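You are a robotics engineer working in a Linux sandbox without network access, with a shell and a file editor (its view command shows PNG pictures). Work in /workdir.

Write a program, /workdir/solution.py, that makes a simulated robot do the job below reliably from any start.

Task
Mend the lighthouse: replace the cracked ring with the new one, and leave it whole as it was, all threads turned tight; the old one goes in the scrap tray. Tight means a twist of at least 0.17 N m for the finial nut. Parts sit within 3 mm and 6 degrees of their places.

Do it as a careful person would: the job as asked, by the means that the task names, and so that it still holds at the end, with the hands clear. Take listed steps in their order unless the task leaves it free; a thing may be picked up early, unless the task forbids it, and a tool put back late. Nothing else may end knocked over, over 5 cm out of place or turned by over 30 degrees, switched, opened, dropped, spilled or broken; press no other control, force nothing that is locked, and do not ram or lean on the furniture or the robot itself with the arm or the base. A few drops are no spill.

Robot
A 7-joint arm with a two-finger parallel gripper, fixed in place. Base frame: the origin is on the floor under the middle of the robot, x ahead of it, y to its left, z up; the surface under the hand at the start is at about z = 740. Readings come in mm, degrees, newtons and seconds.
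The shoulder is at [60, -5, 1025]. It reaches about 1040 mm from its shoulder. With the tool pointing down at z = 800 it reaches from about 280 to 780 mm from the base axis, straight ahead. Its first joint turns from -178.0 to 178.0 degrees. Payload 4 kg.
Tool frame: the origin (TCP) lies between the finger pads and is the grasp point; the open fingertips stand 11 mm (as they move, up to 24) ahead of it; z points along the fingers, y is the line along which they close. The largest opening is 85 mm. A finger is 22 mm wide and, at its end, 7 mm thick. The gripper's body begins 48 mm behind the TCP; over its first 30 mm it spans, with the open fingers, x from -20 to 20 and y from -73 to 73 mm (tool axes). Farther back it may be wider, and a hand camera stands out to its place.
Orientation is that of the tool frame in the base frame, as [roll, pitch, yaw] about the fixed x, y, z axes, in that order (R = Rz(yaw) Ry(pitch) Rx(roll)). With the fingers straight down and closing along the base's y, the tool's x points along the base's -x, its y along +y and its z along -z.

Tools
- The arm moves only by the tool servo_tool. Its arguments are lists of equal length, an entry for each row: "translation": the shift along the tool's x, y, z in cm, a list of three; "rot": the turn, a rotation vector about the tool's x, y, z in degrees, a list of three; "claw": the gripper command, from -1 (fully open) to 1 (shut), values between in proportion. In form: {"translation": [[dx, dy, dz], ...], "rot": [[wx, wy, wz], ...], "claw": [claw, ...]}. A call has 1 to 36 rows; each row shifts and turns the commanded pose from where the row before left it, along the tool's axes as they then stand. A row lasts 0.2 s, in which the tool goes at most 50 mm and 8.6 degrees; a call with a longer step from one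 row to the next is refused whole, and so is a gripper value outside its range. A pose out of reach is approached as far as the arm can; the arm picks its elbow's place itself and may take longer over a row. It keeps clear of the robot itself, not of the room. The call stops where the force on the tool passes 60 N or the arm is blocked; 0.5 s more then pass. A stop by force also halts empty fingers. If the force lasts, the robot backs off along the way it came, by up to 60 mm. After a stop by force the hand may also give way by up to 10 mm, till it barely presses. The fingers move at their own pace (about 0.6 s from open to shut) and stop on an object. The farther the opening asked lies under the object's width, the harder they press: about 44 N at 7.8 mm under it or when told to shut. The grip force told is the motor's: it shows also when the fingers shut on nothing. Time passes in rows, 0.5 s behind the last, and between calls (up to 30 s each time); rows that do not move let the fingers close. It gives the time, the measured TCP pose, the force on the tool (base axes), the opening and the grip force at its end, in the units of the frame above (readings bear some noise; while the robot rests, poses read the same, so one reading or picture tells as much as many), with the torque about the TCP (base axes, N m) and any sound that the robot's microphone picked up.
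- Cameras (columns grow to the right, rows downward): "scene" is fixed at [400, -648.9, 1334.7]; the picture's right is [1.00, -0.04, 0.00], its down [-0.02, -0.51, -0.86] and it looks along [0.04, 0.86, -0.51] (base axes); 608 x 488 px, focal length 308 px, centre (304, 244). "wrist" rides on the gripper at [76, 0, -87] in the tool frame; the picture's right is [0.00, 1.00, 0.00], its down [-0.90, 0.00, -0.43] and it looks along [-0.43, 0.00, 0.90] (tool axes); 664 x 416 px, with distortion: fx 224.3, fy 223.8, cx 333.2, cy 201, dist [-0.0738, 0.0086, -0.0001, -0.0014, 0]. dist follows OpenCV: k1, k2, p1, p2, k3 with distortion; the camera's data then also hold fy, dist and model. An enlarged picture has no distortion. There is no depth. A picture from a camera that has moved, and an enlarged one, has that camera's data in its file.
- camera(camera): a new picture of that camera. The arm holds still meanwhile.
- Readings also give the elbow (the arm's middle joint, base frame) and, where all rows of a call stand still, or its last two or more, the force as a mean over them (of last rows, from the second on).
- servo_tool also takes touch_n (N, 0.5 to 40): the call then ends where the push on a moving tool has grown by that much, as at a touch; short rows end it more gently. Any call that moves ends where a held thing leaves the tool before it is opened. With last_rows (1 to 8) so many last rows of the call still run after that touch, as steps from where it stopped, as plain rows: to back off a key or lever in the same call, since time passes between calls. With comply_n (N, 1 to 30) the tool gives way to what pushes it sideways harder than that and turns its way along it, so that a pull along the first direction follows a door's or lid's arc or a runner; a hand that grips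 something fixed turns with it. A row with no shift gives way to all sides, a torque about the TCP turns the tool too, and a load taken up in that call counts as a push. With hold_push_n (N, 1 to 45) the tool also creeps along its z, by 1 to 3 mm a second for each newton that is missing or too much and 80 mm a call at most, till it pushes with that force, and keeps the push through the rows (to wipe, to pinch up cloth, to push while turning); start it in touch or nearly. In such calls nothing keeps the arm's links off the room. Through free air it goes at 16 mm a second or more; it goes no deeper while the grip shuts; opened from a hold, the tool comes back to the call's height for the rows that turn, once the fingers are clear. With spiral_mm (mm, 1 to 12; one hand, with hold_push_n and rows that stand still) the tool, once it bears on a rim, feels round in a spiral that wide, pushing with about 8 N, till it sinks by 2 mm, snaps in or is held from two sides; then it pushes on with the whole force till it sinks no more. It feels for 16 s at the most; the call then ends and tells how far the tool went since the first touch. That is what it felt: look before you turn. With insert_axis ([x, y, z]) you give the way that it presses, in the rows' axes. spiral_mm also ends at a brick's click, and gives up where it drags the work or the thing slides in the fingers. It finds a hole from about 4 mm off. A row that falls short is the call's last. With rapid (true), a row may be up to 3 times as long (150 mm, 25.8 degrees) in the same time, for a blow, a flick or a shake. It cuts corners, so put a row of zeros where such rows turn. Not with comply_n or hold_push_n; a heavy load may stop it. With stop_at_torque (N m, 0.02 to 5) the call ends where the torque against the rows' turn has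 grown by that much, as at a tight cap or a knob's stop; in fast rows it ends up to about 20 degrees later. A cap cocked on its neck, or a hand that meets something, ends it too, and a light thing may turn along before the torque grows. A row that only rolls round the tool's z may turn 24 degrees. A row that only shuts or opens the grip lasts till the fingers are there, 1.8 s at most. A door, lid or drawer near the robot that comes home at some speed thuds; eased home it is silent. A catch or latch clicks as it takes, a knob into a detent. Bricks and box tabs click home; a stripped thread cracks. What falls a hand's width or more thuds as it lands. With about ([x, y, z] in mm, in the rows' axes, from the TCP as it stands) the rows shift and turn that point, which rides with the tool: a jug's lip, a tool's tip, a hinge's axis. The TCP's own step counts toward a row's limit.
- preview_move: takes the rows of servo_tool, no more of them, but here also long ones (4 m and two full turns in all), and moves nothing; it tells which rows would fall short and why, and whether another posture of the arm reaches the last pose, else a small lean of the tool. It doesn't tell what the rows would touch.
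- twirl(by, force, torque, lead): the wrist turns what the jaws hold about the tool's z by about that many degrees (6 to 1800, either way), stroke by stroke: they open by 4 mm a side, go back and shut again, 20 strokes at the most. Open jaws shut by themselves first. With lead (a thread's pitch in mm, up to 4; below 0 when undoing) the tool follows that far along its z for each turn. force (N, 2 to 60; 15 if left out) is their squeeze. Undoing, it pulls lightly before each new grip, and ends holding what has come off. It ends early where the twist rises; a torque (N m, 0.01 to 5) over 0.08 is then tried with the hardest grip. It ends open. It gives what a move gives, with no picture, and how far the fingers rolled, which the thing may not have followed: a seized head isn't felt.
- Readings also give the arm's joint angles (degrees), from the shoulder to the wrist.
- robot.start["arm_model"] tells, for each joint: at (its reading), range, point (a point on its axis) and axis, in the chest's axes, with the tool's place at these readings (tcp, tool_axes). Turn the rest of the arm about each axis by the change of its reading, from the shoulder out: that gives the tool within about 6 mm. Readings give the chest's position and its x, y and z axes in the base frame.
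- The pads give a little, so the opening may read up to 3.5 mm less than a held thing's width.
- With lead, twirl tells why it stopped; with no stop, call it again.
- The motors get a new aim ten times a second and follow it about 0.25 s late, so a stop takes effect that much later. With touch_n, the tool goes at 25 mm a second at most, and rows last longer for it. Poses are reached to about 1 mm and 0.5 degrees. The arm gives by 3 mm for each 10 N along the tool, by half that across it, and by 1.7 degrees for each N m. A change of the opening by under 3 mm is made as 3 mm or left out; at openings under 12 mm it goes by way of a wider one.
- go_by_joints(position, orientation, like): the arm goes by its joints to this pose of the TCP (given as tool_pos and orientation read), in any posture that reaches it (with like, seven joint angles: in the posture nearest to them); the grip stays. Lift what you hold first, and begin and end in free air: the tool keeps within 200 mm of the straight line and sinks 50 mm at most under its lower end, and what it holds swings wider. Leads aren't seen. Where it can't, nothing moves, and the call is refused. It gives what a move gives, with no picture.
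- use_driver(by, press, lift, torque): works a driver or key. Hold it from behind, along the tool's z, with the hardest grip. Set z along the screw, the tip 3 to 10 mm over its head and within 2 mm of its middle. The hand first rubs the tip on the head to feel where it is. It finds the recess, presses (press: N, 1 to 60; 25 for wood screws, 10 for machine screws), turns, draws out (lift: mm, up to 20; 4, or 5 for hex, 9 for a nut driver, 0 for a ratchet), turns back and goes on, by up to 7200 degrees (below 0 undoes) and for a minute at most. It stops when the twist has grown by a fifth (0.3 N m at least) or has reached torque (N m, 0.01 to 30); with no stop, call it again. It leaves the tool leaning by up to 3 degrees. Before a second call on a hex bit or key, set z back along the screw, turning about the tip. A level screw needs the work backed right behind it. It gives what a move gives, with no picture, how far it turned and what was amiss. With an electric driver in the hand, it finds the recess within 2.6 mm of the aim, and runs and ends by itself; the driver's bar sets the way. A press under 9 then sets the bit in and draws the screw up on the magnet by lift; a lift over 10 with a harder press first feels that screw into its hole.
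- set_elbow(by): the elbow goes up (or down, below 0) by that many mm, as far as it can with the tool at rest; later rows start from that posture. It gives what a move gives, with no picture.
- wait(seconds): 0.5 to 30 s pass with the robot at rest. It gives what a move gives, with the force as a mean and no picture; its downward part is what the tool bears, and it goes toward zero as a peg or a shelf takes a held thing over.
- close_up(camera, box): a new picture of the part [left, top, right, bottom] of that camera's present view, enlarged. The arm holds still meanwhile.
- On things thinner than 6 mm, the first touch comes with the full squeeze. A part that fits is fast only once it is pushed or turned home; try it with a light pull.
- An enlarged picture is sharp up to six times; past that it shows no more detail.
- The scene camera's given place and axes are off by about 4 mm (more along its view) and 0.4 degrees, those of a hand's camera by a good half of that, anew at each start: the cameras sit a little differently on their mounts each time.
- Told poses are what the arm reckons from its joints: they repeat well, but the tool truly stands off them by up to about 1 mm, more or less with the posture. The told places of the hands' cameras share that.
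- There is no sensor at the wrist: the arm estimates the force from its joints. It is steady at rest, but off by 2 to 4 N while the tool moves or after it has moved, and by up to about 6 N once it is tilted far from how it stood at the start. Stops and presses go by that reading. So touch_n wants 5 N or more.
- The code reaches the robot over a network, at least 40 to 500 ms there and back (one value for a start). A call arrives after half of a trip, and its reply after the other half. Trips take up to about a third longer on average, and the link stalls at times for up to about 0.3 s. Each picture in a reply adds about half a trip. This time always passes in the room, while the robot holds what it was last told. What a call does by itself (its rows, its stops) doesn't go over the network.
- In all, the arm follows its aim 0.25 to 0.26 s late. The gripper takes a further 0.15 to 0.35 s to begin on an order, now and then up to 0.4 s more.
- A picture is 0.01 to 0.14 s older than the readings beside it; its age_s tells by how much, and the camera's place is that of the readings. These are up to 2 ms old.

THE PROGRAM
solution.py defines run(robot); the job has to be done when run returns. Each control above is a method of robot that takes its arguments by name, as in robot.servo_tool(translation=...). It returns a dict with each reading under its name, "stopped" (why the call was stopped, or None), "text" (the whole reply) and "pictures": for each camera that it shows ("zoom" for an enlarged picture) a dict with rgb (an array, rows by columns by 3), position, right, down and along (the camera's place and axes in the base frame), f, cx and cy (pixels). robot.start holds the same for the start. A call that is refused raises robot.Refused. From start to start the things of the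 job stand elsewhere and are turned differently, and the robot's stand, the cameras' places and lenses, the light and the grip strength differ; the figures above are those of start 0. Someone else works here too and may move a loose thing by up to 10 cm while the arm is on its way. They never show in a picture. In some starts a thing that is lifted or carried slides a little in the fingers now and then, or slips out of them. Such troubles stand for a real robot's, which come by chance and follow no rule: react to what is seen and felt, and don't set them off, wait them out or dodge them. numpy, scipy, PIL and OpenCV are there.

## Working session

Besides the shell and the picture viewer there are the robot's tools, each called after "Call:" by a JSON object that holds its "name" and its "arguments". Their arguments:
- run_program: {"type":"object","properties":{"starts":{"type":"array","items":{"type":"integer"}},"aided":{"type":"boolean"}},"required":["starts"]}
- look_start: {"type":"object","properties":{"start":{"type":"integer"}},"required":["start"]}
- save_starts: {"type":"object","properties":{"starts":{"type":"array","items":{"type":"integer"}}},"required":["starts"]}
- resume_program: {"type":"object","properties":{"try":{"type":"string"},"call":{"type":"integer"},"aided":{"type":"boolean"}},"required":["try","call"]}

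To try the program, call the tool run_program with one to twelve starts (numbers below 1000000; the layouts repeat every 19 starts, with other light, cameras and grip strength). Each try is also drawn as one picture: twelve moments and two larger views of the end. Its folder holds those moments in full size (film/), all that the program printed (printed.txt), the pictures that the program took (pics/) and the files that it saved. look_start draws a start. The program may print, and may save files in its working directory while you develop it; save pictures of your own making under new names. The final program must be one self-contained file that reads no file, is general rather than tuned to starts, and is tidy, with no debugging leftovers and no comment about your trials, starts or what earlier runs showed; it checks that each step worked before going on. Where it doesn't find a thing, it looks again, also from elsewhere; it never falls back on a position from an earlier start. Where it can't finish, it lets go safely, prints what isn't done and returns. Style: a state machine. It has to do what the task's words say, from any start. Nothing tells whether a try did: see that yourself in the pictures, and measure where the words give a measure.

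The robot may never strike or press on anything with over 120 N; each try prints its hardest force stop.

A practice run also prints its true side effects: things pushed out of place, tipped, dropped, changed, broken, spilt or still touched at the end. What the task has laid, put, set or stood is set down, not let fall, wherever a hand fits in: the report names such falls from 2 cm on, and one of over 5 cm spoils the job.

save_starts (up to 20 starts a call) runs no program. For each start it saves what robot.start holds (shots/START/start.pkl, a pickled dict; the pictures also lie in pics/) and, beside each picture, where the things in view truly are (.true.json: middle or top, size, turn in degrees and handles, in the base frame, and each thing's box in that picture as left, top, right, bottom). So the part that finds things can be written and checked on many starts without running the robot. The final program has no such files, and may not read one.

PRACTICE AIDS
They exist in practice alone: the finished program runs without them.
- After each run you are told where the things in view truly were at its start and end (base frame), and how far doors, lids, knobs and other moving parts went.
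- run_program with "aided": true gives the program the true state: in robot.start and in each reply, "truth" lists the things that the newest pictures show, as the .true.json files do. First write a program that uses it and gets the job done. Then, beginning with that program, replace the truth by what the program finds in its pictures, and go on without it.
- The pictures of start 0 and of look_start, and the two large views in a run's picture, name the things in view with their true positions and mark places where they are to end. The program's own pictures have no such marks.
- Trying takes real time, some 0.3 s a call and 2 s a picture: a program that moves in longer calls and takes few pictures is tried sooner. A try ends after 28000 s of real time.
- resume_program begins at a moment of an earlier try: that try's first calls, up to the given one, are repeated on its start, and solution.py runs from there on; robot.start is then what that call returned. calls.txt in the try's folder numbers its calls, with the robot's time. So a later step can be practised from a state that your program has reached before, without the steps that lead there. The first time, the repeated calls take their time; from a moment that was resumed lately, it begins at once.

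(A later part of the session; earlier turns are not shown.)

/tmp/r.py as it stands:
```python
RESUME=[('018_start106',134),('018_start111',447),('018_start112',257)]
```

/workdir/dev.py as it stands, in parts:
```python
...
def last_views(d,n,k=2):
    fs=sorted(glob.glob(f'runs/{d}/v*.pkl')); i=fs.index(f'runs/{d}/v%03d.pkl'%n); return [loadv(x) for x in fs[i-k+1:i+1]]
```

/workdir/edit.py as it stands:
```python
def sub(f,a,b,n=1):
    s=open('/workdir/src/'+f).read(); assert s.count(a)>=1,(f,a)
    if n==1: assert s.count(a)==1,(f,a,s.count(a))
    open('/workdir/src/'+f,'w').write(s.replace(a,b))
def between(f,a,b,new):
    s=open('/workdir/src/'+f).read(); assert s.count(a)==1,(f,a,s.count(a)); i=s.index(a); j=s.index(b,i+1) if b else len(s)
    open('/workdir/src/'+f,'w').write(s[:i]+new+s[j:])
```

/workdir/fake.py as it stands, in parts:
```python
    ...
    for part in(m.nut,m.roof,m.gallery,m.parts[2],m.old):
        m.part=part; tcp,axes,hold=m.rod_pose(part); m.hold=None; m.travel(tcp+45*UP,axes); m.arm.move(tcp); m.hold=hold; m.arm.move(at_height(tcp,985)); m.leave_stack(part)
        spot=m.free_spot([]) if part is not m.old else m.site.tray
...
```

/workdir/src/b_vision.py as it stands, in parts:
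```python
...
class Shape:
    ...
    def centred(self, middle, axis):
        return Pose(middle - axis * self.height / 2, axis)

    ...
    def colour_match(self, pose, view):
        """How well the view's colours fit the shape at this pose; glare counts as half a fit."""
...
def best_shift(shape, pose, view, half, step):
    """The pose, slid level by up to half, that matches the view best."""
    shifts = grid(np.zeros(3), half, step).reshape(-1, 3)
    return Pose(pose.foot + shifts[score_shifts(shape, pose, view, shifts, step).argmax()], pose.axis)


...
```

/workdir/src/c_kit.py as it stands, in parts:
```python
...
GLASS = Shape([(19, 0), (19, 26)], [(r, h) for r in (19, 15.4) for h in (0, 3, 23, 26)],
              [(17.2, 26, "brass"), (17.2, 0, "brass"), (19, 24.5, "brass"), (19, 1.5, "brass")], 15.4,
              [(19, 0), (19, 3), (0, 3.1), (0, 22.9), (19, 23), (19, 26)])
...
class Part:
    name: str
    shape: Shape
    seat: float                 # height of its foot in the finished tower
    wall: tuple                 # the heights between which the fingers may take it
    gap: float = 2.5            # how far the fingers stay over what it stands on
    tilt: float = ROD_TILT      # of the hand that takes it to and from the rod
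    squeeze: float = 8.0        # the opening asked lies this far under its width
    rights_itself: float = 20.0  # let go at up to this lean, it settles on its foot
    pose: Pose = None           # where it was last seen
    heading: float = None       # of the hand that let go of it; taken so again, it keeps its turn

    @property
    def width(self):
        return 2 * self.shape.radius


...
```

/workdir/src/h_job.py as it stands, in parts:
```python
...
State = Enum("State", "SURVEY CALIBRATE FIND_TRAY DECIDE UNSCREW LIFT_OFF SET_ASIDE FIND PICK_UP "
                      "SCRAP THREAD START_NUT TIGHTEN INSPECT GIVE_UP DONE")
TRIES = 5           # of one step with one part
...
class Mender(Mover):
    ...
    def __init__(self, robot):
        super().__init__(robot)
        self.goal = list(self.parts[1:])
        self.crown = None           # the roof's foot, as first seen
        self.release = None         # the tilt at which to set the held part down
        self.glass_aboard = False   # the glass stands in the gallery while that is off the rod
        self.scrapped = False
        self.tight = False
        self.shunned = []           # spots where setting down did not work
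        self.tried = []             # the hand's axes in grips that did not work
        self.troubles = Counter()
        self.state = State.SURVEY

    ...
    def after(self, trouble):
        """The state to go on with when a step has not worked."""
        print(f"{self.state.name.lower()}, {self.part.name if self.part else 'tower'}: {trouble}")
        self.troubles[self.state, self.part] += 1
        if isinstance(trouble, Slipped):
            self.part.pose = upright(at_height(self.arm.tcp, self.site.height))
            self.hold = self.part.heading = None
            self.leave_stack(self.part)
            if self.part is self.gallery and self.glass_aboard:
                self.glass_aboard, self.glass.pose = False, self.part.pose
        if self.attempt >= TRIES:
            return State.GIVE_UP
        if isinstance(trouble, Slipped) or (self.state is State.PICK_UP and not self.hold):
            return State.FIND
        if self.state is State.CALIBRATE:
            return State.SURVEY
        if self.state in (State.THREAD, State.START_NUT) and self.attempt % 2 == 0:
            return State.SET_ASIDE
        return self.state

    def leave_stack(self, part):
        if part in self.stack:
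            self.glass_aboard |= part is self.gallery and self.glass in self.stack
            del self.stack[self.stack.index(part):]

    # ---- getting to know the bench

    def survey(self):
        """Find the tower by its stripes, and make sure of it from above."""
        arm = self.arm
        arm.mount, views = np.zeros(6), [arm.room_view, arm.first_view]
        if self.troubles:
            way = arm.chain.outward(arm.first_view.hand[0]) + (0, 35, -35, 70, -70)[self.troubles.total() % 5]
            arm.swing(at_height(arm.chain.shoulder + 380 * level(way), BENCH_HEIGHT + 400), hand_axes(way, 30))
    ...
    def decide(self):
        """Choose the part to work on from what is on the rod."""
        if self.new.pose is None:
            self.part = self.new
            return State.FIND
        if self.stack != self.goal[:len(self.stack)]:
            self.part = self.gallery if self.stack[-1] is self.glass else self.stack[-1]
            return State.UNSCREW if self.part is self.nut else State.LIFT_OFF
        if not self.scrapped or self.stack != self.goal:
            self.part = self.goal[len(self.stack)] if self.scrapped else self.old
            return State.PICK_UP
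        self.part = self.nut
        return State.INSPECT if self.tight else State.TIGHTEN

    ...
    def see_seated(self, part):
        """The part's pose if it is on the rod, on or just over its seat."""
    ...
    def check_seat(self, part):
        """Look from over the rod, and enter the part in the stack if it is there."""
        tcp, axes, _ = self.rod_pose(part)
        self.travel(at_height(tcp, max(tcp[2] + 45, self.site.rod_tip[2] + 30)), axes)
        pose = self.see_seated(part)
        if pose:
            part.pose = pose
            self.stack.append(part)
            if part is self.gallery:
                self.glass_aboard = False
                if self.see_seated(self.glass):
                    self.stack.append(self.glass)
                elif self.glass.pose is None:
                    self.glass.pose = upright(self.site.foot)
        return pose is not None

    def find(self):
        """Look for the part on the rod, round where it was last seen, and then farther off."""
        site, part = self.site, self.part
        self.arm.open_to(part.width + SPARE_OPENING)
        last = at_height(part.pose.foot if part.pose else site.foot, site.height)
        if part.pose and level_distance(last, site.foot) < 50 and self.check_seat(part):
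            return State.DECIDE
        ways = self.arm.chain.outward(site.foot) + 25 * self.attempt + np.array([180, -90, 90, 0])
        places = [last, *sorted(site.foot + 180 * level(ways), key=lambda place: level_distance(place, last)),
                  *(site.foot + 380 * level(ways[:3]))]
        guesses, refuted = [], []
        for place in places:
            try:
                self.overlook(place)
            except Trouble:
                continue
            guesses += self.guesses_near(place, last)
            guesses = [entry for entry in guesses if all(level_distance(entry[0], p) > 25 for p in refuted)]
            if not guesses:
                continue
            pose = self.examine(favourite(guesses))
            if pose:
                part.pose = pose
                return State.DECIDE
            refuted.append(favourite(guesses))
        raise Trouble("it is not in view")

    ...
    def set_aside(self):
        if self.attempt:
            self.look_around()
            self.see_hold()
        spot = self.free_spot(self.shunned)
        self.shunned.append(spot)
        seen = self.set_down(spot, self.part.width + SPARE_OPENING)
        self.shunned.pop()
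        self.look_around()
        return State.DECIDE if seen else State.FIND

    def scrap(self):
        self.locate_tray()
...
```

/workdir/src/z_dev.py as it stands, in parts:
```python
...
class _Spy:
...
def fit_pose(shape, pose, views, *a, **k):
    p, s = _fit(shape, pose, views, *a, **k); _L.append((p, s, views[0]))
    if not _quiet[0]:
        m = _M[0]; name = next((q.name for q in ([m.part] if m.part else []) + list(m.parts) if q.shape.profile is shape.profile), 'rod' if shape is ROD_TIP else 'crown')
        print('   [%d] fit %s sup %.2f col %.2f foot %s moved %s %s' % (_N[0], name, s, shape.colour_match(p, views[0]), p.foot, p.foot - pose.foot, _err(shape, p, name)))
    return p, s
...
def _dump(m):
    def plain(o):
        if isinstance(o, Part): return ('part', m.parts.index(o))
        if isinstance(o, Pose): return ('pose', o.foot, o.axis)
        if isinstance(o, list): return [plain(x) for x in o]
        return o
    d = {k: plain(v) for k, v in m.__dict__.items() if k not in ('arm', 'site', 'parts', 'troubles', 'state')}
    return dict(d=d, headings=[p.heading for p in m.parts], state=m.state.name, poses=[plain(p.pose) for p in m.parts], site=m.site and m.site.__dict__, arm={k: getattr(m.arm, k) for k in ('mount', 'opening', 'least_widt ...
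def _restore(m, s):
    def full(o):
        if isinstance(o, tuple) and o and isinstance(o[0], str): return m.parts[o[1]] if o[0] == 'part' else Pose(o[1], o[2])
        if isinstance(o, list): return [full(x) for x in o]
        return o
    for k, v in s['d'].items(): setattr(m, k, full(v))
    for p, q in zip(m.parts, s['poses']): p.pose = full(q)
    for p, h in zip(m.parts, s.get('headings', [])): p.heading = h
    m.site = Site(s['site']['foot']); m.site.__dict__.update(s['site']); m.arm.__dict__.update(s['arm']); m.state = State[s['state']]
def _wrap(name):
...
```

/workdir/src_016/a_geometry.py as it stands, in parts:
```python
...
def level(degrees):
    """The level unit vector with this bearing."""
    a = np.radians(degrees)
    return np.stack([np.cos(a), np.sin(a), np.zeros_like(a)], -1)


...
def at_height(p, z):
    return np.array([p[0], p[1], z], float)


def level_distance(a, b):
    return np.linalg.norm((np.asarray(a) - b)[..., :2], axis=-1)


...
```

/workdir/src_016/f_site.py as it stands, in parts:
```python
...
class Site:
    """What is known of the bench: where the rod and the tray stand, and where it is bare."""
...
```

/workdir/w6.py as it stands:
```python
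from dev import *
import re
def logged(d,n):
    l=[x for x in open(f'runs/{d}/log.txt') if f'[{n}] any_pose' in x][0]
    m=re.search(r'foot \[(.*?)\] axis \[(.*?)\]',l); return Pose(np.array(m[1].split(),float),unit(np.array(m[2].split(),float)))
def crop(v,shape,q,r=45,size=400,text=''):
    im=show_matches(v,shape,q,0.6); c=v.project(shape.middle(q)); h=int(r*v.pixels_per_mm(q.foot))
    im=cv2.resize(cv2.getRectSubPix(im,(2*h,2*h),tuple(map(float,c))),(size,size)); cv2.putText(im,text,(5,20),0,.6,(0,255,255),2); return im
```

```bash
cd /workdir && python - <<'E'
from edit import *
sub('c_kit.py','''    pose: Pose = None           # where it was last seen
''','''    pose: Pose = None           # where it lies, if that is known
    lost_at: np.ndarray = None  # where to begin looking for it, if not
''')
sub('h_job.py','''        self.glass_aboard = False   # the glass stands in the gallery while that is off the rod
''','')
between('h_job.py','        if isinstance(trouble, Slipped):','    # ---- getting to know','''        if self.attempt >= TRIES and not isinstance(trouble, Slipped):
            return State.GIVE_UP
        if isinstance(trouble, Slipped):
            self.lose(self.arm.tcp)
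            return State.FIND if self.attempt < TRIES else State.GIVE_UP
        if self.state is State.PICK_UP and not self.hold:
            return self.lose(self.part.pose.foot)
        if self.state is State.CALIBRATE:
            return State.SURVEY
        if self.state in (State.THREAD, State.START_NUT) and self.attempt % 2 == 0:
            return State.SET_ASIDE
        return self.state

    def lose(self, place):
        """Note that the part is no longer to be had at this place; the glass goes with its gallery."""
        self.leave_stack()
        self.hold = self.part.pose = self.part.heading = None
        self.part.lost_at = place
        if self.part is self.gallery:
            self.glass.lost_at = place
        return State.FIND

    def leave_stack(self):
        while self.part in self.stack:
            self.stack.pop().pose = None

''')
between('h_job.py','        if self.attempt >= TRIES and not','        if self.state is State.CALIBRATE:','''        state = self.state
        if isinstance(trouble, Slipped):
            state = self.lose(self.arm.tcp)
        elif state is State.PICK_UP and not self.hold:
            state = self.lose(self.part.pose.foot)
''')
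sub('h_job.py','''        if self.state is State.CALIBRATE:
            return State.SURVEY
        if self.state in (State.THREAD, State.START_NUT) and self.attempt % 2 == 0:
            return State.SET_ASIDE
        return self.state
''','''        elif state is State.CALIBRATE:
            state = State.SURVEY
        elif state in (State.THREAD, State.START_NUT) and self.attempt % 2 == 0:
            state = State.SET_ASIDE
        return state if self.attempt < TRIES else State.GIVE_UP
''')
sub('h_job.py','''        if self.new.pose is None:
            self.part = self.new
            return State.FIND
''','''        for part in self.parts:
            aboard = part is self.glass and self.gallery not in self.stack
            if part.pose is None and part not in self.stack and not aboard:
                self.part = part
                return State.FIND
''')
between('h_job.py','        if pose:\n            part.pose = pose\n            self.stack.append','    def find(self)','''        if pose:
            self.stack.append(part)
            if part is self.gallery and self.see_seated(self.glass):
                self.stack.append(self.glass)
        return pose is not None

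''')
sub('h_job.py','''        last = at_height(part.pose.foot if part.pose else site.foot, site.height)
        if part.pose and level_distance(last, site.foot) < 50 and self.check_seat(part):
''','''        last = site.foot if part.lost_at is None else at_height(part.lost_at, site.height)
        if part.lost_at is not None and level_distance(last, site.foot) < 60 and self.check_seat(part):
''')
sub('h_job.py','        self.leave_stack(self.part)\n        return State.SCRAP','        self.leave_stack()\n        return State.SCRAP')
sub('h_job.py','return State.DECIDE if seen else State.FIND\n\n    def scrap','return State.DECIDE if seen else self.lose(spot)\n\n    def scrap')
sub('h_job.py','        return State.DECIDE if seen else State.FIND\n','        return State.DECIDE if seen else self.lose(self.old.pose.foot)\n')
sub('h_job.py','''            self.scrapped = False
            return State.FIND
''','''            self.scrapped = False
            return self.lose(self.site.tray)
''')
sub('z_dev.py',"d = {k: plain(v) for k, v in m.__dict__.items()","lost = [p.lost_at for p in m.parts]\n    d = {k: plain(v) for k, v in m.__dict__.items()")
sub('z_dev.py',"return dict(d=d, headings","return dict(d=d, lost=lost, headings")
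sub('z_dev.py',"    m.site = Site(s['site']","""    for p, h in zip(m.parts, s.get('lost', [])): p.lost_at = h
    if 'lost' not in s:
        if m.glass.pose: m.glass.lost_at, m.glass.pose = m.glass.pose.foot, None
        if s['state'] == 'FIND': m.part.lost_at, m.part.pose = m.part.pose.foot, None
    m.site = Site(s['site']""")
E
sed -i 's/m.leave_stack(part)/m.leave_stack()/' fake.py; sed -n '/def after/,/def leave_stack/p' src/h_job.py;  ./build.sh dev /tmp/r.py
```

```text
    def after(self, trouble):
        """The state to go on with when a step has not worked."""
        print(f"{self.state.name.lower()}, {self.part.name if self.part else 'tower'}: {trouble}")
        self.troubles[self.state, self.part] += 1
        state = self.state
        if isinstance(trouble, Slipped):
            state = self.lose(self.arm.tcp)
        elif state is State.PICK_UP and not self.hold:
            state = self.lose(self.part.pose.foot)
        elif state is State.CALIBRATE:
            state = State.SURVEY
        elif state in (State.THREAD, State.START_NUT) and self.attempt % 2 == 0:
            state = State.SET_ASIDE
        return state if self.attempt < TRIES else State.GIVE_UP

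    def lose(self, place):
        """Note that the part is no longer to be had at this place; the glass goes with its gallery."""
        self.leave_stack()
        self.hold = self.part.pose = self.part.heading = None
        self.part.lost_at = place
        if self.part is self.gallery:
            self.glass.lost_at = place
        return State.FIND

    def leave_stack(self):
1843 solution.py
```

Call:
{"name": "resume_program", "arguments": {"try": "018_start106", "call": 134, "aided": true}}

```text
start 106: the program ran to its end; ended at 2342 s after 576 calls; force stops 0; side effects: none; picture: runs/023_start106/film.png
truly, at the start (base frame, mm): tower foot middle [550.0, 166.0, 783.0], turned -90.0 degrees; wide band middle [550.0, 166.0, 809.0], turned -90.0 degrees; ring middle [631.0, -45.0, 753.0], turned 168.0 degrees; narrow band middle [550.0, 166.0, 861.0], turned -90.0 degrees; lamp gallery middle [550.0, 166.0, 889.0], turned -90.0 degrees; lantern glass middle [550.0, 166.0, 897.0], turned -90.0 degrees; lantern roof middle [550.0, 166.0, 920.0], turned -90.0 degrees; finial nut middle [550.0, 166.0, 942.0], turned -90.0 degrees; cracked ring middle [550.0, 166.0, 835.0], turned -90.0 degrees; scrap tray top [605.0, 376.0, 744.0], turned -63.0 degrees; rock base middle [550.0, 150.0, 839.0], turned -90.0 degrees
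truly, at the end (base frame, mm): tower foot middle [550.0, 166.0, 783.0], turned -90.0 degrees; wide band middle [550.0, 166.0, 809.0], turned -90.0 degrees; ring middle [549.0, 166.0, 835.0], turned 176.0 degrees; narrow band middle [550.0, 167.0, 861.0], turned -88.0 degrees; lamp gallery middle [550.0, 167.0, 889.0], turned 152.0 degrees; lantern glass middle [479.0, -68.0, 759.0], turned -67.0 degrees; lantern roof middle [512.0, 401.0, 750.0], turned -51.0 degrees; finial nut middle [394.0, 166.0, 752.0], turned 6.0 degrees; cracked ring middle [603.0, 376.0, 757.0], turned -99.0 degrees; scrap tray top [605.0, 376.0, 744.0], turned -63.0 degrees; rock base middle [550.0, 150.0, 839.0], turned -90.0 degrees; scrap tray middle [605.0, 376.0, 751.0], turned -63.0 degrees
find, lantern glass: it is not in view
find, lantern glass: it is not in view
find, lantern glass: it is not in view
find, lantern glass: it is not in view
find, lantern glass: it is not in view
Not done: the lantern glass is not on the tower; the lantern roof is not on the tower; the finial nut is not on the tower; the nut is not known to be END t=2341.6 calls 710
```

Call:
{"name": "resume_program", "arguments": {"try": "018_start112", "call": 257, "aided": true}}

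```text
start 112: the program ran to its end; ended at 1187 s after 241 calls; force stops 0; side effects: none; picture: runs/024_start112/film.png
truly, at the start (base frame, mm): tower foot middle [600.0, 116.0, 783.0], turned -90.0 degrees; wide band middle [600.0, 116.0, 809.0], turned -90.0 degrees; ring middle [516.0, -67.0, 753.0], turned -152.0 degrees; narrow band middle [600.0, 116.0, 861.0], turned -90.0 degrees; lamp gallery middle [600.0, 116.0, 889.0], turned -90.0 degrees; lantern glass middle [600.0, 116.0, 897.0], turned -90.0 degrees; lantern roof middle [600.0, 116.0, 920.0], turned -90.0 degrees; finial nut middle [600.0, 116.0, 942.0], turned -90.0 degrees; cracked ring middle [600.0, 116.0, 835.0], turned -90.0 degrees; scrap tray top [595.0, 282.0, 744.0], turned -79.0 degrees; rock base middle [600.0, 100.0, 839.0], turned -90.0 degrees
truly, at the end (base frame, mm): tower foot middle [600.0, 117.0, 783.0], turned -90.0 degrees; wide band middle [601.0, 117.0, 809.0], turned -90.0 degrees; ring middle [599.0, 118.0, 835.0], turned 14.0 degrees; narrow band middle [600.0, 117.0, 861.0], turned -90.0 degrees; lamp gallery middle [601.0, 117.0, 889.0], turned -61.0 degrees; lantern glass middle [600.0, 117.0, 897.0], turned -163.0 degrees; lantern roof middle [600.0, 117.0, 920.0], turned 150.0 degrees; finial nut middle [600.0, 117.0, 942.0], turned -2.0 degrees; cracked ring middle [596.0, 281.0, 757.0], turned 160.0 degrees; scrap tray top [595.0, 282.0, 744.0], turned -79.0 degrees; scrap tray middle [595.0, 282.0, 751.0], turned -79.0 degrees; rock base middle [600.0, 101.0, 839.0], turned -90.0 degrees
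pick_up, finial nut: it is no longer where it was
The new ring is in, the nut is tight, and the cracked ring is in the scrap tray.
END t=1186.0 calls 498
```

```bash
cd /workdir && awk '/^== /{p=($0 ~ /(glass)/)} p' runs/023_start106/log.txt | grep -v 'set_elbow\|go_by' | sed 's/stopped in row.*//' | cut -c1-150 | head -9; awk '/^== /{p=($0 ~ /(glass)/)} p' runs/024_start112/log.txt | grep -v 'set_elbow\|go_by' | sed 's/stopped in row.*//' | cut -c1-150 | head -14; python - <<'E'
from w6 import *
d='023_start106'; ims=[]
ns=[int(re.search(r'\[(\d+)\]',l)[1]) for l in open(f'runs/{d}/log.txt') if 'any_pose' in l and '/90' in l and np.linalg.norm(np.array(re.search(r'err \[(.*?)\]',l)[1].split(),float))<25][:2]
for n in ns:
    for v in last_views(d,n):
        c=np.array(v.T['lantern glass']['centre']); best=max((fit_pose(GLASS,best_shift(GLASS,GLASS.centred(c,level(w)),v,4,1),[v],(2,2,.5),3) for w in range(10,40,5)),key=lambda f:f[1])
        ims.append(crop(v,GLASS,best[0],32,text='%.2f c%.2f'%(best[1],GLASS.colour_match(best[0],v))))
cv2.imwrite('pics/gl.png',np.hstack(ims)); print(ns)
E
```

```text
== [311] t=742.4 find lantern glass  stack 3
   [315] part_guesses [([478.0, -70.0], 0.28), ([382.0, 154.0], 0.17), ([398.0, 170.0], 0.09), ([406.0, 186.0], 0.08)]
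   [321] any_pose sup 0.83 col [0.33, 0.59] foot [465.76 -72.74 758.46] axis [0.92 0.39 0.  ] err [-1.3  0.4 -0.5] lean 89.9/90 19.8s
   [324] part_guesses [([474.0, -68.0], 0.29), ([518.0, 260.0], 0.26), ([394.0, 184.0], 0.17), ([510.0, 272.0], 0.12)]
   [331] any_pose sup 0.35 col [0.15, 0.42] foot [389.76 166.5  735.97] axis [ 0.99 -0.06  0.11] err [-76.3 233.7 -21.5] lean 83.5/90 20.8s
   [334] part_guesses [([630.0, 197.0], 0.36), ([480.0, -73.0], 0.27), ([376.0, 163.0], 0.17), ([652.0, 200.0], 0.14)]
   [341] any_pose sup 0.54 col [0.04, 0.07] foot [625.88 192.84 737.46] axis [-0.99  0.   -0.15] err [134.  260.9 -23.6] lean 98.9/90 20.2s
   [344] part_guesses [([472.0, -70.0], 0.26), ([504.0, -46.0], 0.06), ([432.0, -90.0], 0.06), ([819.0, -47.0], 0.04)]
   [351] any_pose sup 0.50 col [0.2, 0.1] foot [498.69 219.3  769.34] axis [-1.   -0.04 -0.09] err [  6.8 286.7   9.2] lean 95.1/90 20.6s
== [306] t=685.0 find lantern glass  stack 3
   [311] part_guesses [([658.0, 157.0], 0.3), ([421.0, 61.0], 0.24), ([461.0, 109.0], 0.17), ([661.0, 173.0], 0.13)]
   [317] any_pose sup 0.34 col [0.04, 0.07] foot [684.81 159.32 737.75] axis [-0.97 -0.25  0.02] err [248.2  97.  -15. ] lean 88.9/180 20.8s
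   [320] part_guesses [([421.0, 57.0], 0.22), ([684.0, 136.0], 0.2), ([461.0, 121.0], 0.17), ([457.0, 106.0], 0.07)]
   [327] any_pose sup 0.93 col [0.48, 0.63] foot [424.28  58.63 739.27] axis [0. 0. 1.] err [ 0.3 -0.4 -0.7] lean 0.2/180 20.4s
== [327] t=738.6 pick_up lantern glass  stack 3
   plan take the lantern glass cost 33 (array([426.51,  52.56, 776.04]), 'heading 110 tilt 39')
   [332] see lantern glass ok sup 0.96 col 1.00 foot [424.26  59.47 739.96] moved [-0.06  0.83 -0.  ] err [ 0.3  0.5 -0. ] lean 0.0/180
== [337] t=774.2 thread lantern glass  stack 3
   [342] see lantern glass ok sup 0.98 col 1.00 foot [591.81  77.31 955.66] moved [ 0.66  0.33 -0.92] err [-0.   0.2 -0.3] lean 0.7/179
   [343] fit rod sup 0.97 col 1.00 foot [600.22 116.46 929.96] moved [-0.17 -0.04 -0.  ] 
      [349] servo_tool t=790.9 tcp [598.0, 109.6, 919.8] w 38.1 F [2.1, 0.4, 0.0]: 
   [354] see lantern glass ok sup 1.00 col 1.00 foot [600.24 116.2  883.6 ] moved [ 0.02 -0.26 -0.36] err [ 0.2  0.2 -0.4] lean 0.1/180
[321, 404]
```

View /workdir/pics/gl.png

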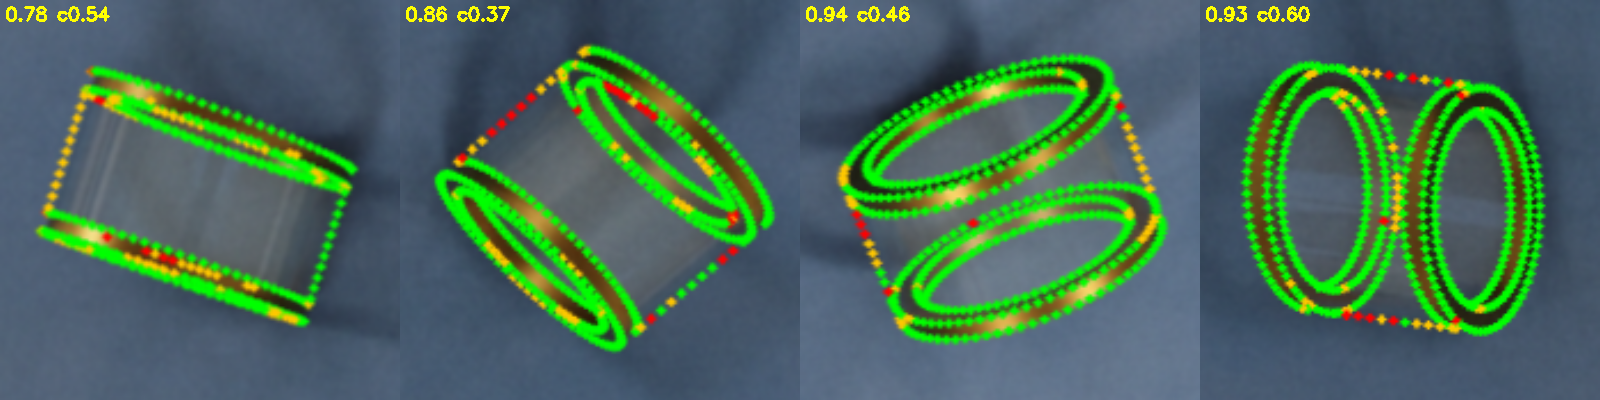

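```bash
cd /workdir && wc -l src/*.py && cat build.sh && cat src/h_job.py
```

```text
  147 src/a_geometry.py
  324 src/b_vision.py
   74 src/c_kit.py
  221 src/d_arm.py
  128 src/e_find.py
   97 src/f_site.py
  211 src/g_hand.py
  526 src/h_job.py
  114 src/z_dev.py
 1842 total
#!/bin/bash
# build.sh final | dev [extra.py]
cd /workdir
if [ "$1" = final ]; then cat src/[a-y]_*.py > solution.py; else cat src/[a-z]_*.py $2 > solution.py; fi
python -c "import ast;ast.parse(open('solution.py').read())" && wc -l solution.py
# ------------------------------------------------------------------------------- the job

State = Enum("State", "SURVEY CALIBRATE FIND_TRAY DECIDE UNSCREW LIFT_OFF SET_ASIDE FIND PICK_UP "
                      "SCRAP THREAD START_NUT TIGHTEN INSPECT GIVE_UP DONE")
TRIES = 5           # of one step with one part
BORNE_OUT = 0.5     # the share of a shape's edges that a picture has to show


class Mender(Mover):
    """The state machine: each state is a method that does one step and names the next."""

    def __init__(self, robot):
        super().__init__(robot)
        self.goal = list(self.parts[1:])
        self.crown = None           # the roof's foot, as first seen
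        self.release = None         # the tilt at which to set the held part down
        self.scrapped = False
        self.tight = False
        self.shunned = []           # spots where setting down did not work
        self.tried = []             # the hand's axes in grips that did not work
        self.troubles = Counter()
        self.state = State.SURVEY

    def run(self):
        for _ in range(200):
            if self.state is State.DONE:
                break
            try:
                self.state = getattr(self, self.state.name.lower())()
            except Trouble as trouble:
                self.state = self.after(trouble)
        else:
            self.give_up()

    @property
    def attempt(self):
        return self.troubles[self.state, self.part]

    def after(self, trouble):
        """The state to go on with when a step has not worked."""
        print(f"{self.state.name.lower()}, {self.part.name if self.part else 'tower'}: {trouble}")
        self.troubles[self.state, self.part] += 1
        state = self.state
        if isinstance(trouble, Slipped):
            state = self.lose(self.arm.tcp)
        elif state is State.PICK_UP and not self.hold:
            state = self.lose(self.part.pose.foot)
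        elif state is State.CALIBRATE:
            state = State.SURVEY
        elif state in (State.THREAD, State.START_NUT) and self.attempt % 2 == 0:
            state = State.SET_ASIDE
        return state if self.attempt < TRIES else State.GIVE_UP

    def lose(self, place):
        """Note that the part is no longer to be had at this place; the glass goes with its gallery."""
        self.leave_stack()
        self.hold = self.part.pose = self.part.heading = None
        self.part.lost_at = place
        if self.part is self.gallery:
            self.glass.lost_at = place
        return State.FIND

    def leave_stack(self):
        while self.part in self.stack:
            self.stack.pop().pose = None

    # ---- getting to know the bench

    def survey(self):
        """Find the tower by its stripes, and make sure of it from above."""
        arm = self.arm
        arm.mount, views = np.zeros(6), [arm.room_view, arm.first_view]
        if self.troubles:
            way = arm.chain.outward(arm.first_view.hand[0]) + (0, 35, -35, 70, -70)[self.troubles.total() % 5]
            arm.swing(at_height(arm.chain.shoulder + 380 * level(way), BENCH_HEIGHT + 400), hand_axes(way, 30))
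            views = [arm.look()]
        for guess in tower_guesses(views, arm.chain.shoulder, BENCH_HEIGHT):
            self.site, crown = Site(guess), upright(guess + self.roof.seat * UP)
            self.overlook(crown.foot)
            view = arm.look_closely(CROWN.middle(crown), 150)
            crown, support = fit_pose(CROWN, best_shift(CROWN, crown, view, 50, 2), [view], lean=0.5)
            if support > BORNE_OUT and CROWN.colour_match(crown, view) > 0.3:
                self.crown = at_height(crown.foot, guess[2] + self.roof.seat)
                return State.CALIBRATE
        raise Trouble("it is not in view")

    def calibrate(self):
        """Measure the tower's top from all round, which also tells how the camera sits."""
        arm, top = self.arm, self.crown + 25 * UP
        self.site = Site(self.crown - self.roof.seat * UP)
        outward, side = arm.chain.outward(top), np.copysign(1, arm.joints[6])
        close, wide = [arm.look_closely(top, 90)], [arm.first_view, arm.look()]
        for way, tilt, aside in (120, 0, 0), (ROD_YAW, ROD_TILT, 0), (0, 0, 110), (0, 0, -110), (-120, 0, 0):
            axes = hand_axes(outward + side * way, tilt)
            self.travel(top + 80 * UP + aside * axes[:, 1], axes)
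            close.append(arm.look_closely(top, 80))
            wide.append(arm.look())
        crown, mount, support = calibrate(close, self.crown)
        if support < 0.6:
            raise Trouble("the views of its top do not agree")
        self.crown, arm.mount = crown, mount
        self.site = Site(crown - self.roof.seat * UP)
        for view in wide:
            self.site.note(view.corrected(mount))
        return State.FIND_TRAY

    def find_tray(self):
        """Find the tray; the hand will work from the tower's other side, where the bench is free."""
        self.locate_tray()
        outward = self.arm.chain.outward(self.site.foot)
        self.rod_heading = outward + np.copysign(ROD_YAW, (self.site.tray - self.site.foot) @ level(outward + 90))
        return State.DECIDE

    def locate_tray(self):
        """Look for the tray where it was, then round the tower, until it is seen from close by."""
        site = self.site
        places = [site.foot if site.tray is None else site.tray]
        places += list(site.foot + 200 * level(self.arm.chain.outward(site.foot) + np.array([90, -90, 180])))
        for _ in range(8):
            if not places:
                break
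            place = places.pop(0)
            self.overlook(place)
            middle, way, merit = tray_in(self.look_around(), place, 330)
            if merit > 0.33 and level_distance(middle, place) > 40:
                places.insert(0, middle)
            elif merit > 0.33:
                site.tray, site.tray_bearing, _ = tray_in(self.arm.look_closely(middle, 200), middle, 15)
                return
        raise Trouble("the scrap tray is not in view")

    def decide(self):
        """Choose the part to work on from what is on the rod."""
        for part in self.parts:
            aboard = part is self.glass and self.gallery not in self.stack
            if part.pose is None and part not in self.stack and not aboard:
                self.part = part
                return State.FIND
        if self.stack != self.goal[:len(self.stack)]:
            self.part = self.gallery if self.stack[-1] is self.glass else self.stack[-1]
            return State.UNSCREW if self.part is self.nut else State.LIFT_OFF
        if not self.scrapped or self.stack != self.goal:
            self.part = self.goal[len(self.stack)] if self.scrapped else self.old
            return State.PICK_UP
        self.part = self.nut
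        return State.INSPECT if self.tight else State.TIGHTEN

    # ---- seeing parts

    def see(self, shape, pose, shift, lean=0.01, slide=0, rises=(0,)):
        """Measure a shape near the pose, or over it by one of the rises; None if it is not there."""
        view = self.arm.look_closely(shape.middle(pose), 2 * shape.radius + 2 * slide + 28)
        starts = (best_shift(shape, Pose(pose.foot + rise * UP, pose.axis), view, slide, 1.5) for rise in rises)
        pose, support = max((fit_pose(shape, start, [view], shift, lean) for start in starts), key=lambda fit: fit[1])
        return pose if support > BORNE_OUT and (self.hold or shape.colour_match(pose, view) > 0.3) else None

    def see_hold(self):
        """Measure how the part sits in the fingers, and tell if it shows there."""
        arm, part = self.arm, self.part
        sideways = 0.7 if part is self.nut else 3
        held = self.see(part.shape, self.held_pose(), (sideways, sideways, 3), 2, int(sideways), (0, -4, -8))
        if held:
            self.hold = held.moved(arm.axes.T, -arm.tcp @ arm.axes)
        return held is not None

    def see_loose(self, part):
        flat = min(part.pose.lean, 180 - part.pose.lean) < 0.1
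        return self.see(part.shape, part.pose, (4, 4, 0.01 if flat else 0.5), 0.01 if flat else 2, slide=12)

    def rod_pose(self, part):
        """The hand's pose for holding the part on its seat, and the part's pose in it."""
        axes = hand_axes(self.rod_heading, part.tilt)
        hold = hold_for(part, part.tilt, [part.tilt])[0]
        return self.site.seat(part).foot - axes @ hold.foot, axes, hold

    def see_seated(self, part):
        """The part's pose if it is on the rod, on or just over its seat."""
        seat = self.site.seat(part)
        if part is self.nut:
            return self.see(NUT, seat, (0.6, 0.6, 2), rises=(-2, 0, 2, 4, 6, 8))
        pose = self.see(part.shape.threaded(), seat, (2, 2, 3), 1, slide=3)
        seated = pose and level_distance(pose.foot, seat.foot) < 3.5 and abs(pose.foot[2] - seat.foot[2]) < 8
        return pose if seated else None

    def check_seat(self, part):
        """Look from over the rod, and enter the part in the stack if it is there."""
        tcp, axes, _ = self.rod_pose(part)
        self.travel(at_height(tcp, max(tcp[2] + 45, self.site.rod_tip[2] + 30)), axes)
        pose = self.see_seated(part)
        if pose:
            self.stack.append(part)
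            if part is self.gallery and self.see_seated(self.glass):
                self.stack.append(self.glass)
        return pose is not None

    def find(self):
        """Look for the part on the rod, round where it was last seen, and then farther off."""
        site, part = self.site, self.part
        self.arm.open_to(part.width + SPARE_OPENING)
        last = site.foot if part.lost_at is None else at_height(part.lost_at, site.height)
        if part.lost_at is not None and level_distance(last, site.foot) < 60 and self.check_seat(part):
            return State.DECIDE
        ways = self.arm.chain.outward(site.foot) + 25 * self.attempt + np.array([180, -90, 90, 0])
        places = [last, *sorted(site.foot + 180 * level(ways), key=lambda place: level_distance(place, last)),
                  *(site.foot + 380 * level(ways[:3]))]
        guesses, refuted = [], []
        for place in places:
            try:
                self.overlook(place)
            except Trouble:
                continue
            guesses += self.guesses_near(place, last)
            guesses = [entry for entry in guesses if all(level_distance(entry[0], p) > 25 for p in refuted)]
            if not guesses:
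                continue
            pose = self.examine(favourite(guesses))
            if pose:
                part.pose = pose
                return State.DECIDE
            refuted.append(favourite(guesses))
        raise Trouble("it is not in view")

    def guesses_near(self, place, last):
        site, part, view = self.site, self.part, self.look_around()
        cells = grid(place, 360, 4).reshape(-1, 3)
        free = (level_distance(cells, site.foot) > 38) & (level_distance(cells, self.arm.chain.shoulder) < 800)
        for other in self.loose():
            free &= level_distance(cells, other.shape.middle(other.pose)) > other.shape.radius + 5
        return [(guess, merit * np.exp(-level_distance(guess, last) / 800))
                for guess, merit in part_guesses(part.shape, view, cells[free])]

    def examine(self, place):
        """The part's pose from two views of the place, or None if it is not there."""
        site, shape = self.site, self.part.shape
        try:
            views = self.two_views(place + 15 * UP, 140)
        except Trouble:
            return None
        pose, support = any_pose(shape, place, views)
        if support < 0.66 or min(shape.colour_match(pose, view) for view in views) < 0.35:
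            return None
        middle, axis = shape.middle(pose), pose.axis
        if any(other.shape is shape and level_distance(shape.middle(other.pose), middle) < 25 for other in self.loose()):
            return None
        if shape is GLASS and axis[2] < 0:
            axis = -axis
        if abs(axis[2]) > np.cos(np.radians(6)):
            axis = UP * np.sign(axis[2])
        floor = site.height + TRAY_FLOOR * site.tray_holds(middle)
        resting = shape.resting(at_height(middle, floor), axis)
        return resting if shape.middle(resting)[2] > middle[2] - 4 else shape.centred(middle, axis)

    # ---- taking the tower apart

    def close_on(self, tcp, hold, pose):
        """Come down round the part with open fingers, and grip it."""
        arm, part = self.arm, self.part
        if arm.feel_down(tcp[2], tcp[2], touch=8) and arm.tcp[2] > tcp[2] + 2.5:
            arm.shift(40 * UP)
            raise Trouble("the fingers met something on their way down")
        arm.settle(np.zeros(3), at_height(tcp, max(tcp[2], arm.tcp[2] - 0.5)), within=0.5)
        in_tool = Pose((pose.foot - arm.tcp) @ arm.axes * [1, 0, 1], hold.axis)
        if not arm.grip(part.width, part.squeeze):
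            arm.open_to(part.width + SPARE_OPENING)
            arm.shift(40 * UP)
            raise Trouble("the fingers did not close on it")
        self.hold = in_tool

    def reach_nut(self):
        """Bring the open fingers round the nut, in line with the rod; gives the nut's height."""
        arm = self.arm
        tcp, axes, hold = self.rod_pose(self.nut)
        arm.open_to(self.nut.width + SPARE_OPENING)
        if level_distance(arm.tcp, tcp) > 3 or arm.tcp[2] > tcp[2] + 15:
            self.travel(tcp + 40 * UP, axes)
            arm.feel_down(tcp[2] + 6, tcp[2] + 6, touch=8)
        arm.move(at_height(tcp, arm.aim[0][2]), hand_axes(heading_of(arm.axes)), speed=15)
        pose = self.see_seated(self.nut)
        if pose is None:
            raise Slipped("it is not on the rod")
        rise = pose.foot[2] - self.site.seat(self.nut).foot[2]
        arm.settle(np.zeros(3), tcp + max(rise, 0) * UP)
        return rise

    def unscrew(self):
        arm = self.arm
        for _ in range(7):
            self.reach_nut()
            arm.twirl(by=-1800, force=40, lead=-THREAD_PITCH)
            if arm.width < self.nut.width + 3 and arm.grip(self.nut.width, self.nut.squeeze):
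                self.hold, self.release = self.rod_pose(self.nut)[2], 0.0
                return self.draw_off()
        raise Trouble("it does not come off its thread")

    def lift_off(self):
        arm, part = self.arm, self.part
        tcp, axes, hold = self.rod_pose(part)
        arm.open_to(part.width + SPARE_OPENING)
        self.travel(tcp + 45 * UP, axes)
        pose = self.see_seated(part)
        if pose is None:
            raise Trouble("it is not on its seat")
        pose = upright(at_height(pose.foot, self.site.seat(part).foot[2]))
        tcp = pose.foot - axes @ hold.foot
        arm.move(tcp + 14 * UP, speed=60)
        self.close_on(tcp, hold, pose)
        self.release = part.tilt
        return self.draw_off()

    def draw_off(self):
        """Lift the held part straight off the rod; let go of it again if it sticks."""
        arm = self.arm
        clear = arm.aim[0] + (self.site.rod_tip[2] + 18 - self.held_pose().foot[2]) * UP
        if all(arm.move(clear, speed=25, touch=12) for _ in range(3)):
            self.let_go(self.part.width + SPARE_OPENING)
            raise Trouble("it sticks on the rod")
        self.leave_stack()
        return State.SCRAP if self.part is self.old else State.SET_ASIDE

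    def let_go(self, opening):
        self.part.pose, self.part.heading, self.hold = self.held_pose(), heading_of(self.arm.axes), None
        self.arm.open_to(opening)
        self.arm.shift(45 * UP, speed=60)

    def set_down(self, place, opening):
        """Lower the held part until it is borne at the place, let go, and see that it stands there."""
        arm, part = self.arm, self.part
        tcp, axes = self.plan_release(place, self.release, opening)
        self.travel(tcp + 50 * UP, axes)
        arm.move(tcp + 38 * UP, speed=60)
        borne = arm.feel_down(tcp[2], tcp[2] - 8)
        if not borne or arm.tcp[2] > tcp[2] + 10:
            arm.shift(45 * UP, speed=60)
            raise Trouble("something is in the way" if borne else "nothing bears it")
        self.let_go(opening)
        standing = part.pose.lean < 60
        part.pose = part.shape.resting(at_height(part.shape.middle(part.pose), place[2]),
                                       UP if standing else part.pose.axis)
        pose = self.see_loose(part)
        part.pose = pose or part.pose
        return pose is not None

    def set_aside(self):
        if self.attempt:
            self.look_around()
            self.see_hold()
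        spot = self.free_spot(self.shunned)
        self.shunned.append(spot)
        seen = self.set_down(spot, self.part.width + SPARE_OPENING)
        self.shunned.pop()
        self.look_around()
        return State.DECIDE if seen else self.lose(spot)

    def scrap(self):
        self.locate_tray()
        seen = self.set_down(self.site.tray + TRAY_FLOOR * UP, self.part.width + 7)
        self.locate_tray()
        self.scrapped = seen and self.site.tray_holds(RING.middle(self.old.pose), 20)
        return State.DECIDE if seen else self.lose(self.old.pose.foot)

    # ---- building it up again

    def pick_up(self):
        """Take a loose part; if it cannot be taken as the rod needs it, it is set down anew."""
        arm, part = self.arm, self.part
        laid_down = part.heading is not None or self.attempt >= 2
        if part is self.old and laid_down and self.site.tray_holds(RING.middle(part.pose), 20):
            self.scrapped = True
            return State.DECIDE
        tcp, axes, hold, self.release = self.plan_grip(part, self.tried)
        self.tried.append(axes)
        arm.open_to(part.width + SPARE_OPENING)
        self.travel(tcp + 50 * UP, axes)
        pose = self.see_loose(part)
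        if pose is None:
            raise Trouble("it is no longer where it was")
        part.pose, tcp = pose, pose.foot - axes @ hold.foot
        arm.move(at_height(tcp, arm.aim[0][2]))
        self.close_on(tcp, hold, pose)
        self.tried.clear()
        arm.shift(42 * UP, speed=60)
        if part is self.old:
            return State.SCRAP
        if angle_between(hold.axis, up_in_tool(part.tilt)) > 2:
            return State.SET_ASIDE
        return State.START_NUT if part is self.nut else State.THREAD

    def aim_at_rod(self):
        """Hold the part just short of the rod, and measure both from there; gives the rod's tip."""
        arm, part, site = self.arm, self.part, self.site
        axes = hand_axes(self.rod_heading, part.tilt)
        short = level(self.rod_heading) * (part.shape.radius + 22)
        self.travel(site.rod_tip + 18 * UP - short - axes @ self.hold.foot, axes)
        if not self.see_hold():
            raise Trouble("it does not show in the fingers")
        rod, view = upright(site.rod_tip - ROD_TIP.height * UP), arm.look_closely(site.rod_tip, 30)
        rod, support = fit_pose(ROD_TIP, best_shift(ROD_TIP, rod, view, 3, 0.25), [view], (1, 1, 0.01), 0.01, 0.6)
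        if support > BORNE_OUT:
            site.foot = at_height(rod.foot, site.height)
        return site.rod_tip

    def stand_over(self, point):
        """Hold the part upright with its foot at the point."""
        arm = self.arm
        axes = turn_between(arm.aim[1] @ self.hold.axis, UP) @ arm.aim[1]
        tcp = point - axes @ self.hold.foot
        if level_distance(tcp, arm.tcp) > 8:
            arm.move(at_height(tcp, max(tcp[2], arm.aim[0][2])), axes, speed=60)
        arm.move(tcp, axes, speed=40)
        arm.settle(self.hold.foot, point)

    def lower_foot(self, expected, lowest):
        """Lower the held part by feel; gives the height of its foot where it is borne, or None."""
        above = self.arm.tcp[2] - self.held_pose().foot[2]
        borne = self.arm.feel_down(expected + above, lowest + above)
        return self.held_pose().foot[2] if borne else None

    def thread(self):
        """Put the held part over the rod and down on its seat."""
        arm, part = self.arm, self.part
        tip, seat = self.aim_at_rod(), self.site.seat(part).foot[2]
        for offset in PROBES if self.attempt else PROBES[:4]:
            self.stand_over(tip + offset + 9 * UP)
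            if self.lower_foot(tip[2], tip[2] - 10) is None:
                break
        else:
            arm.shift(18 * UP, speed=40)
            raise Trouble("its hole does not find the rod")
        height = self.lower_foot(seat, seat - 6)
        if height is None or height > seat + 9:
            self.stand_over(tip + 18 * UP)
            raise Trouble("it does not go down to its seat")
        self.let_go(part.width + SPARE_OPENING)
        if not self.check_seat(part):
            raise Slipped("it does not show on its seat")
        return State.DECIDE

    def start_nut(self):
        """Drop the nut's hole over the rod's tip, and give it the first half turn."""
        arm, tip = self.arm, self.aim_at_rod()
        self.stand_over(tip + 4.5 * arm.axes[:, 1] + 8 * UP)
        on_top = self.lower_foot(tip[2], tip[2] - 10)
        if on_top is None:
            arm.shift(25 * UP, speed=40)
            raise Trouble("it does not meet the rod")
        for offset in PROBES if self.attempt else PROBES[:4]:
            arm.shift(4 * UP, speed=40)
            self.stand_over(at_height(tip + offset, on_top + 4))
            height = self.lower_foot(on_top - THREAD_LEAD_IN, on_top - THREAD_LEAD_IN - 4)
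            if height is not None and height < on_top - THREAD_LEAD_IN / 2:
                break
        else:
            arm.shift(25 * UP, speed=40)
            raise Trouble("its hole does not find the rod")
        foot = self.held_pose().foot
        for _ in range(3):
            axes = turn(-40 * UP) @ arm.aim[1]
            foot = foot - (0.2 + THREAD_PITCH * 40 / 360) * UP
            arm.move(foot - axes @ self.hold.foot, axes)
        self.hold = None
        self.stack.append(self.nut)
        return State.TIGHTEN

    def tighten(self):
        """Run the nut down until it stops twice over, then lean on it with the hardest grip."""
        arm, stops = self.arm, 0
        for _ in range(8):
            rise = self.reach_nut()
            if stops >= 2 and rise < 3:
                break
            rolled, why = arm.twirl(by=1800, force=40, lead=THREAD_PITCH, torque=0.3)
            stops = (stops + 1 if abs(rolled) < 60 else 1) if "twist" in why else 0
        else:
            raise Trouble("it does not come down tight")
        if not arm.grip(self.nut.width, self.nut.squeeze):
            raise Trouble("the fingers did not close on it")
        arm.move(arm.aim[0], turn(-15 * UP) @ arm.aim[1], speed=15)
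        self.tight = True
        arm.open_to(self.nut.width + SPARE_OPENING)
        arm.shift(45 * UP, speed=60)
        return State.DECIDE

    # ---- ending

    def inspect(self):
        """See that the tower is as high as it was, and that the cracked ring is in the tray."""
        crown = self.site.seat(self.roof)
        seen, support = fit_pose(CROWN, crown, self.two_views(CROWN.middle(crown), 80), lean=1)
        if support < BORNE_OUT or abs(seen.foot[2] - crown.foot[2]) > 6:
            raise Trouble("the tower's top is not where it was")
        self.part = self.old
        self.locate_tray()
        pose = self.see(RING, self.old.pose, (4, 4, 1), 3, slide=24)
        if pose is None or not self.site.tray_holds(RING.middle(pose), 15):
            self.scrapped = False
            return self.lose(self.site.tray)
        print("The new ring is in, the nut is tight, and the cracked ring is in the scrap tray.")
        return State.DONE

    def give_up(self):
        """Put down what is held, draw the hand clear, and say what is left to do."""
        for step in (self.set_aside, self.put_down_here):
            try:
                if self.hold:
                    step()
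            except Trouble as trouble:
                print(f"letting go of the {self.part.name}: {trouble}")
                self.hold = self.hold if self.arm.least_width else None
        try:
            self.arm.open_to(max(self.arm.width, 45))
            self.arm.rise_to(BENCH_HEIGHT + 280, speed=60)
        except Trouble as trouble:
            print(f"drawing back: {trouble}")
        undone = [f"the {part.name} is not on the tower" for part in self.goal if part not in self.stack]
        undone += ["the cracked ring is not in the scrap tray"] * (not self.scrapped)
        undone += ["the nut is not known to be tight"] * (not self.tight)
        print("Not done: " + "; ".join(undone or ["the last look did not bear the work out"]) + ".")
        return State.DONE

    def put_down_here(self):
        self.arm.feel_down(BENCH_HEIGHT, BENCH_HEIGHT)
        self.let_go(self.part.width + SPARE_OPENING)


def run(robot):
    Mender(robot).run()
```

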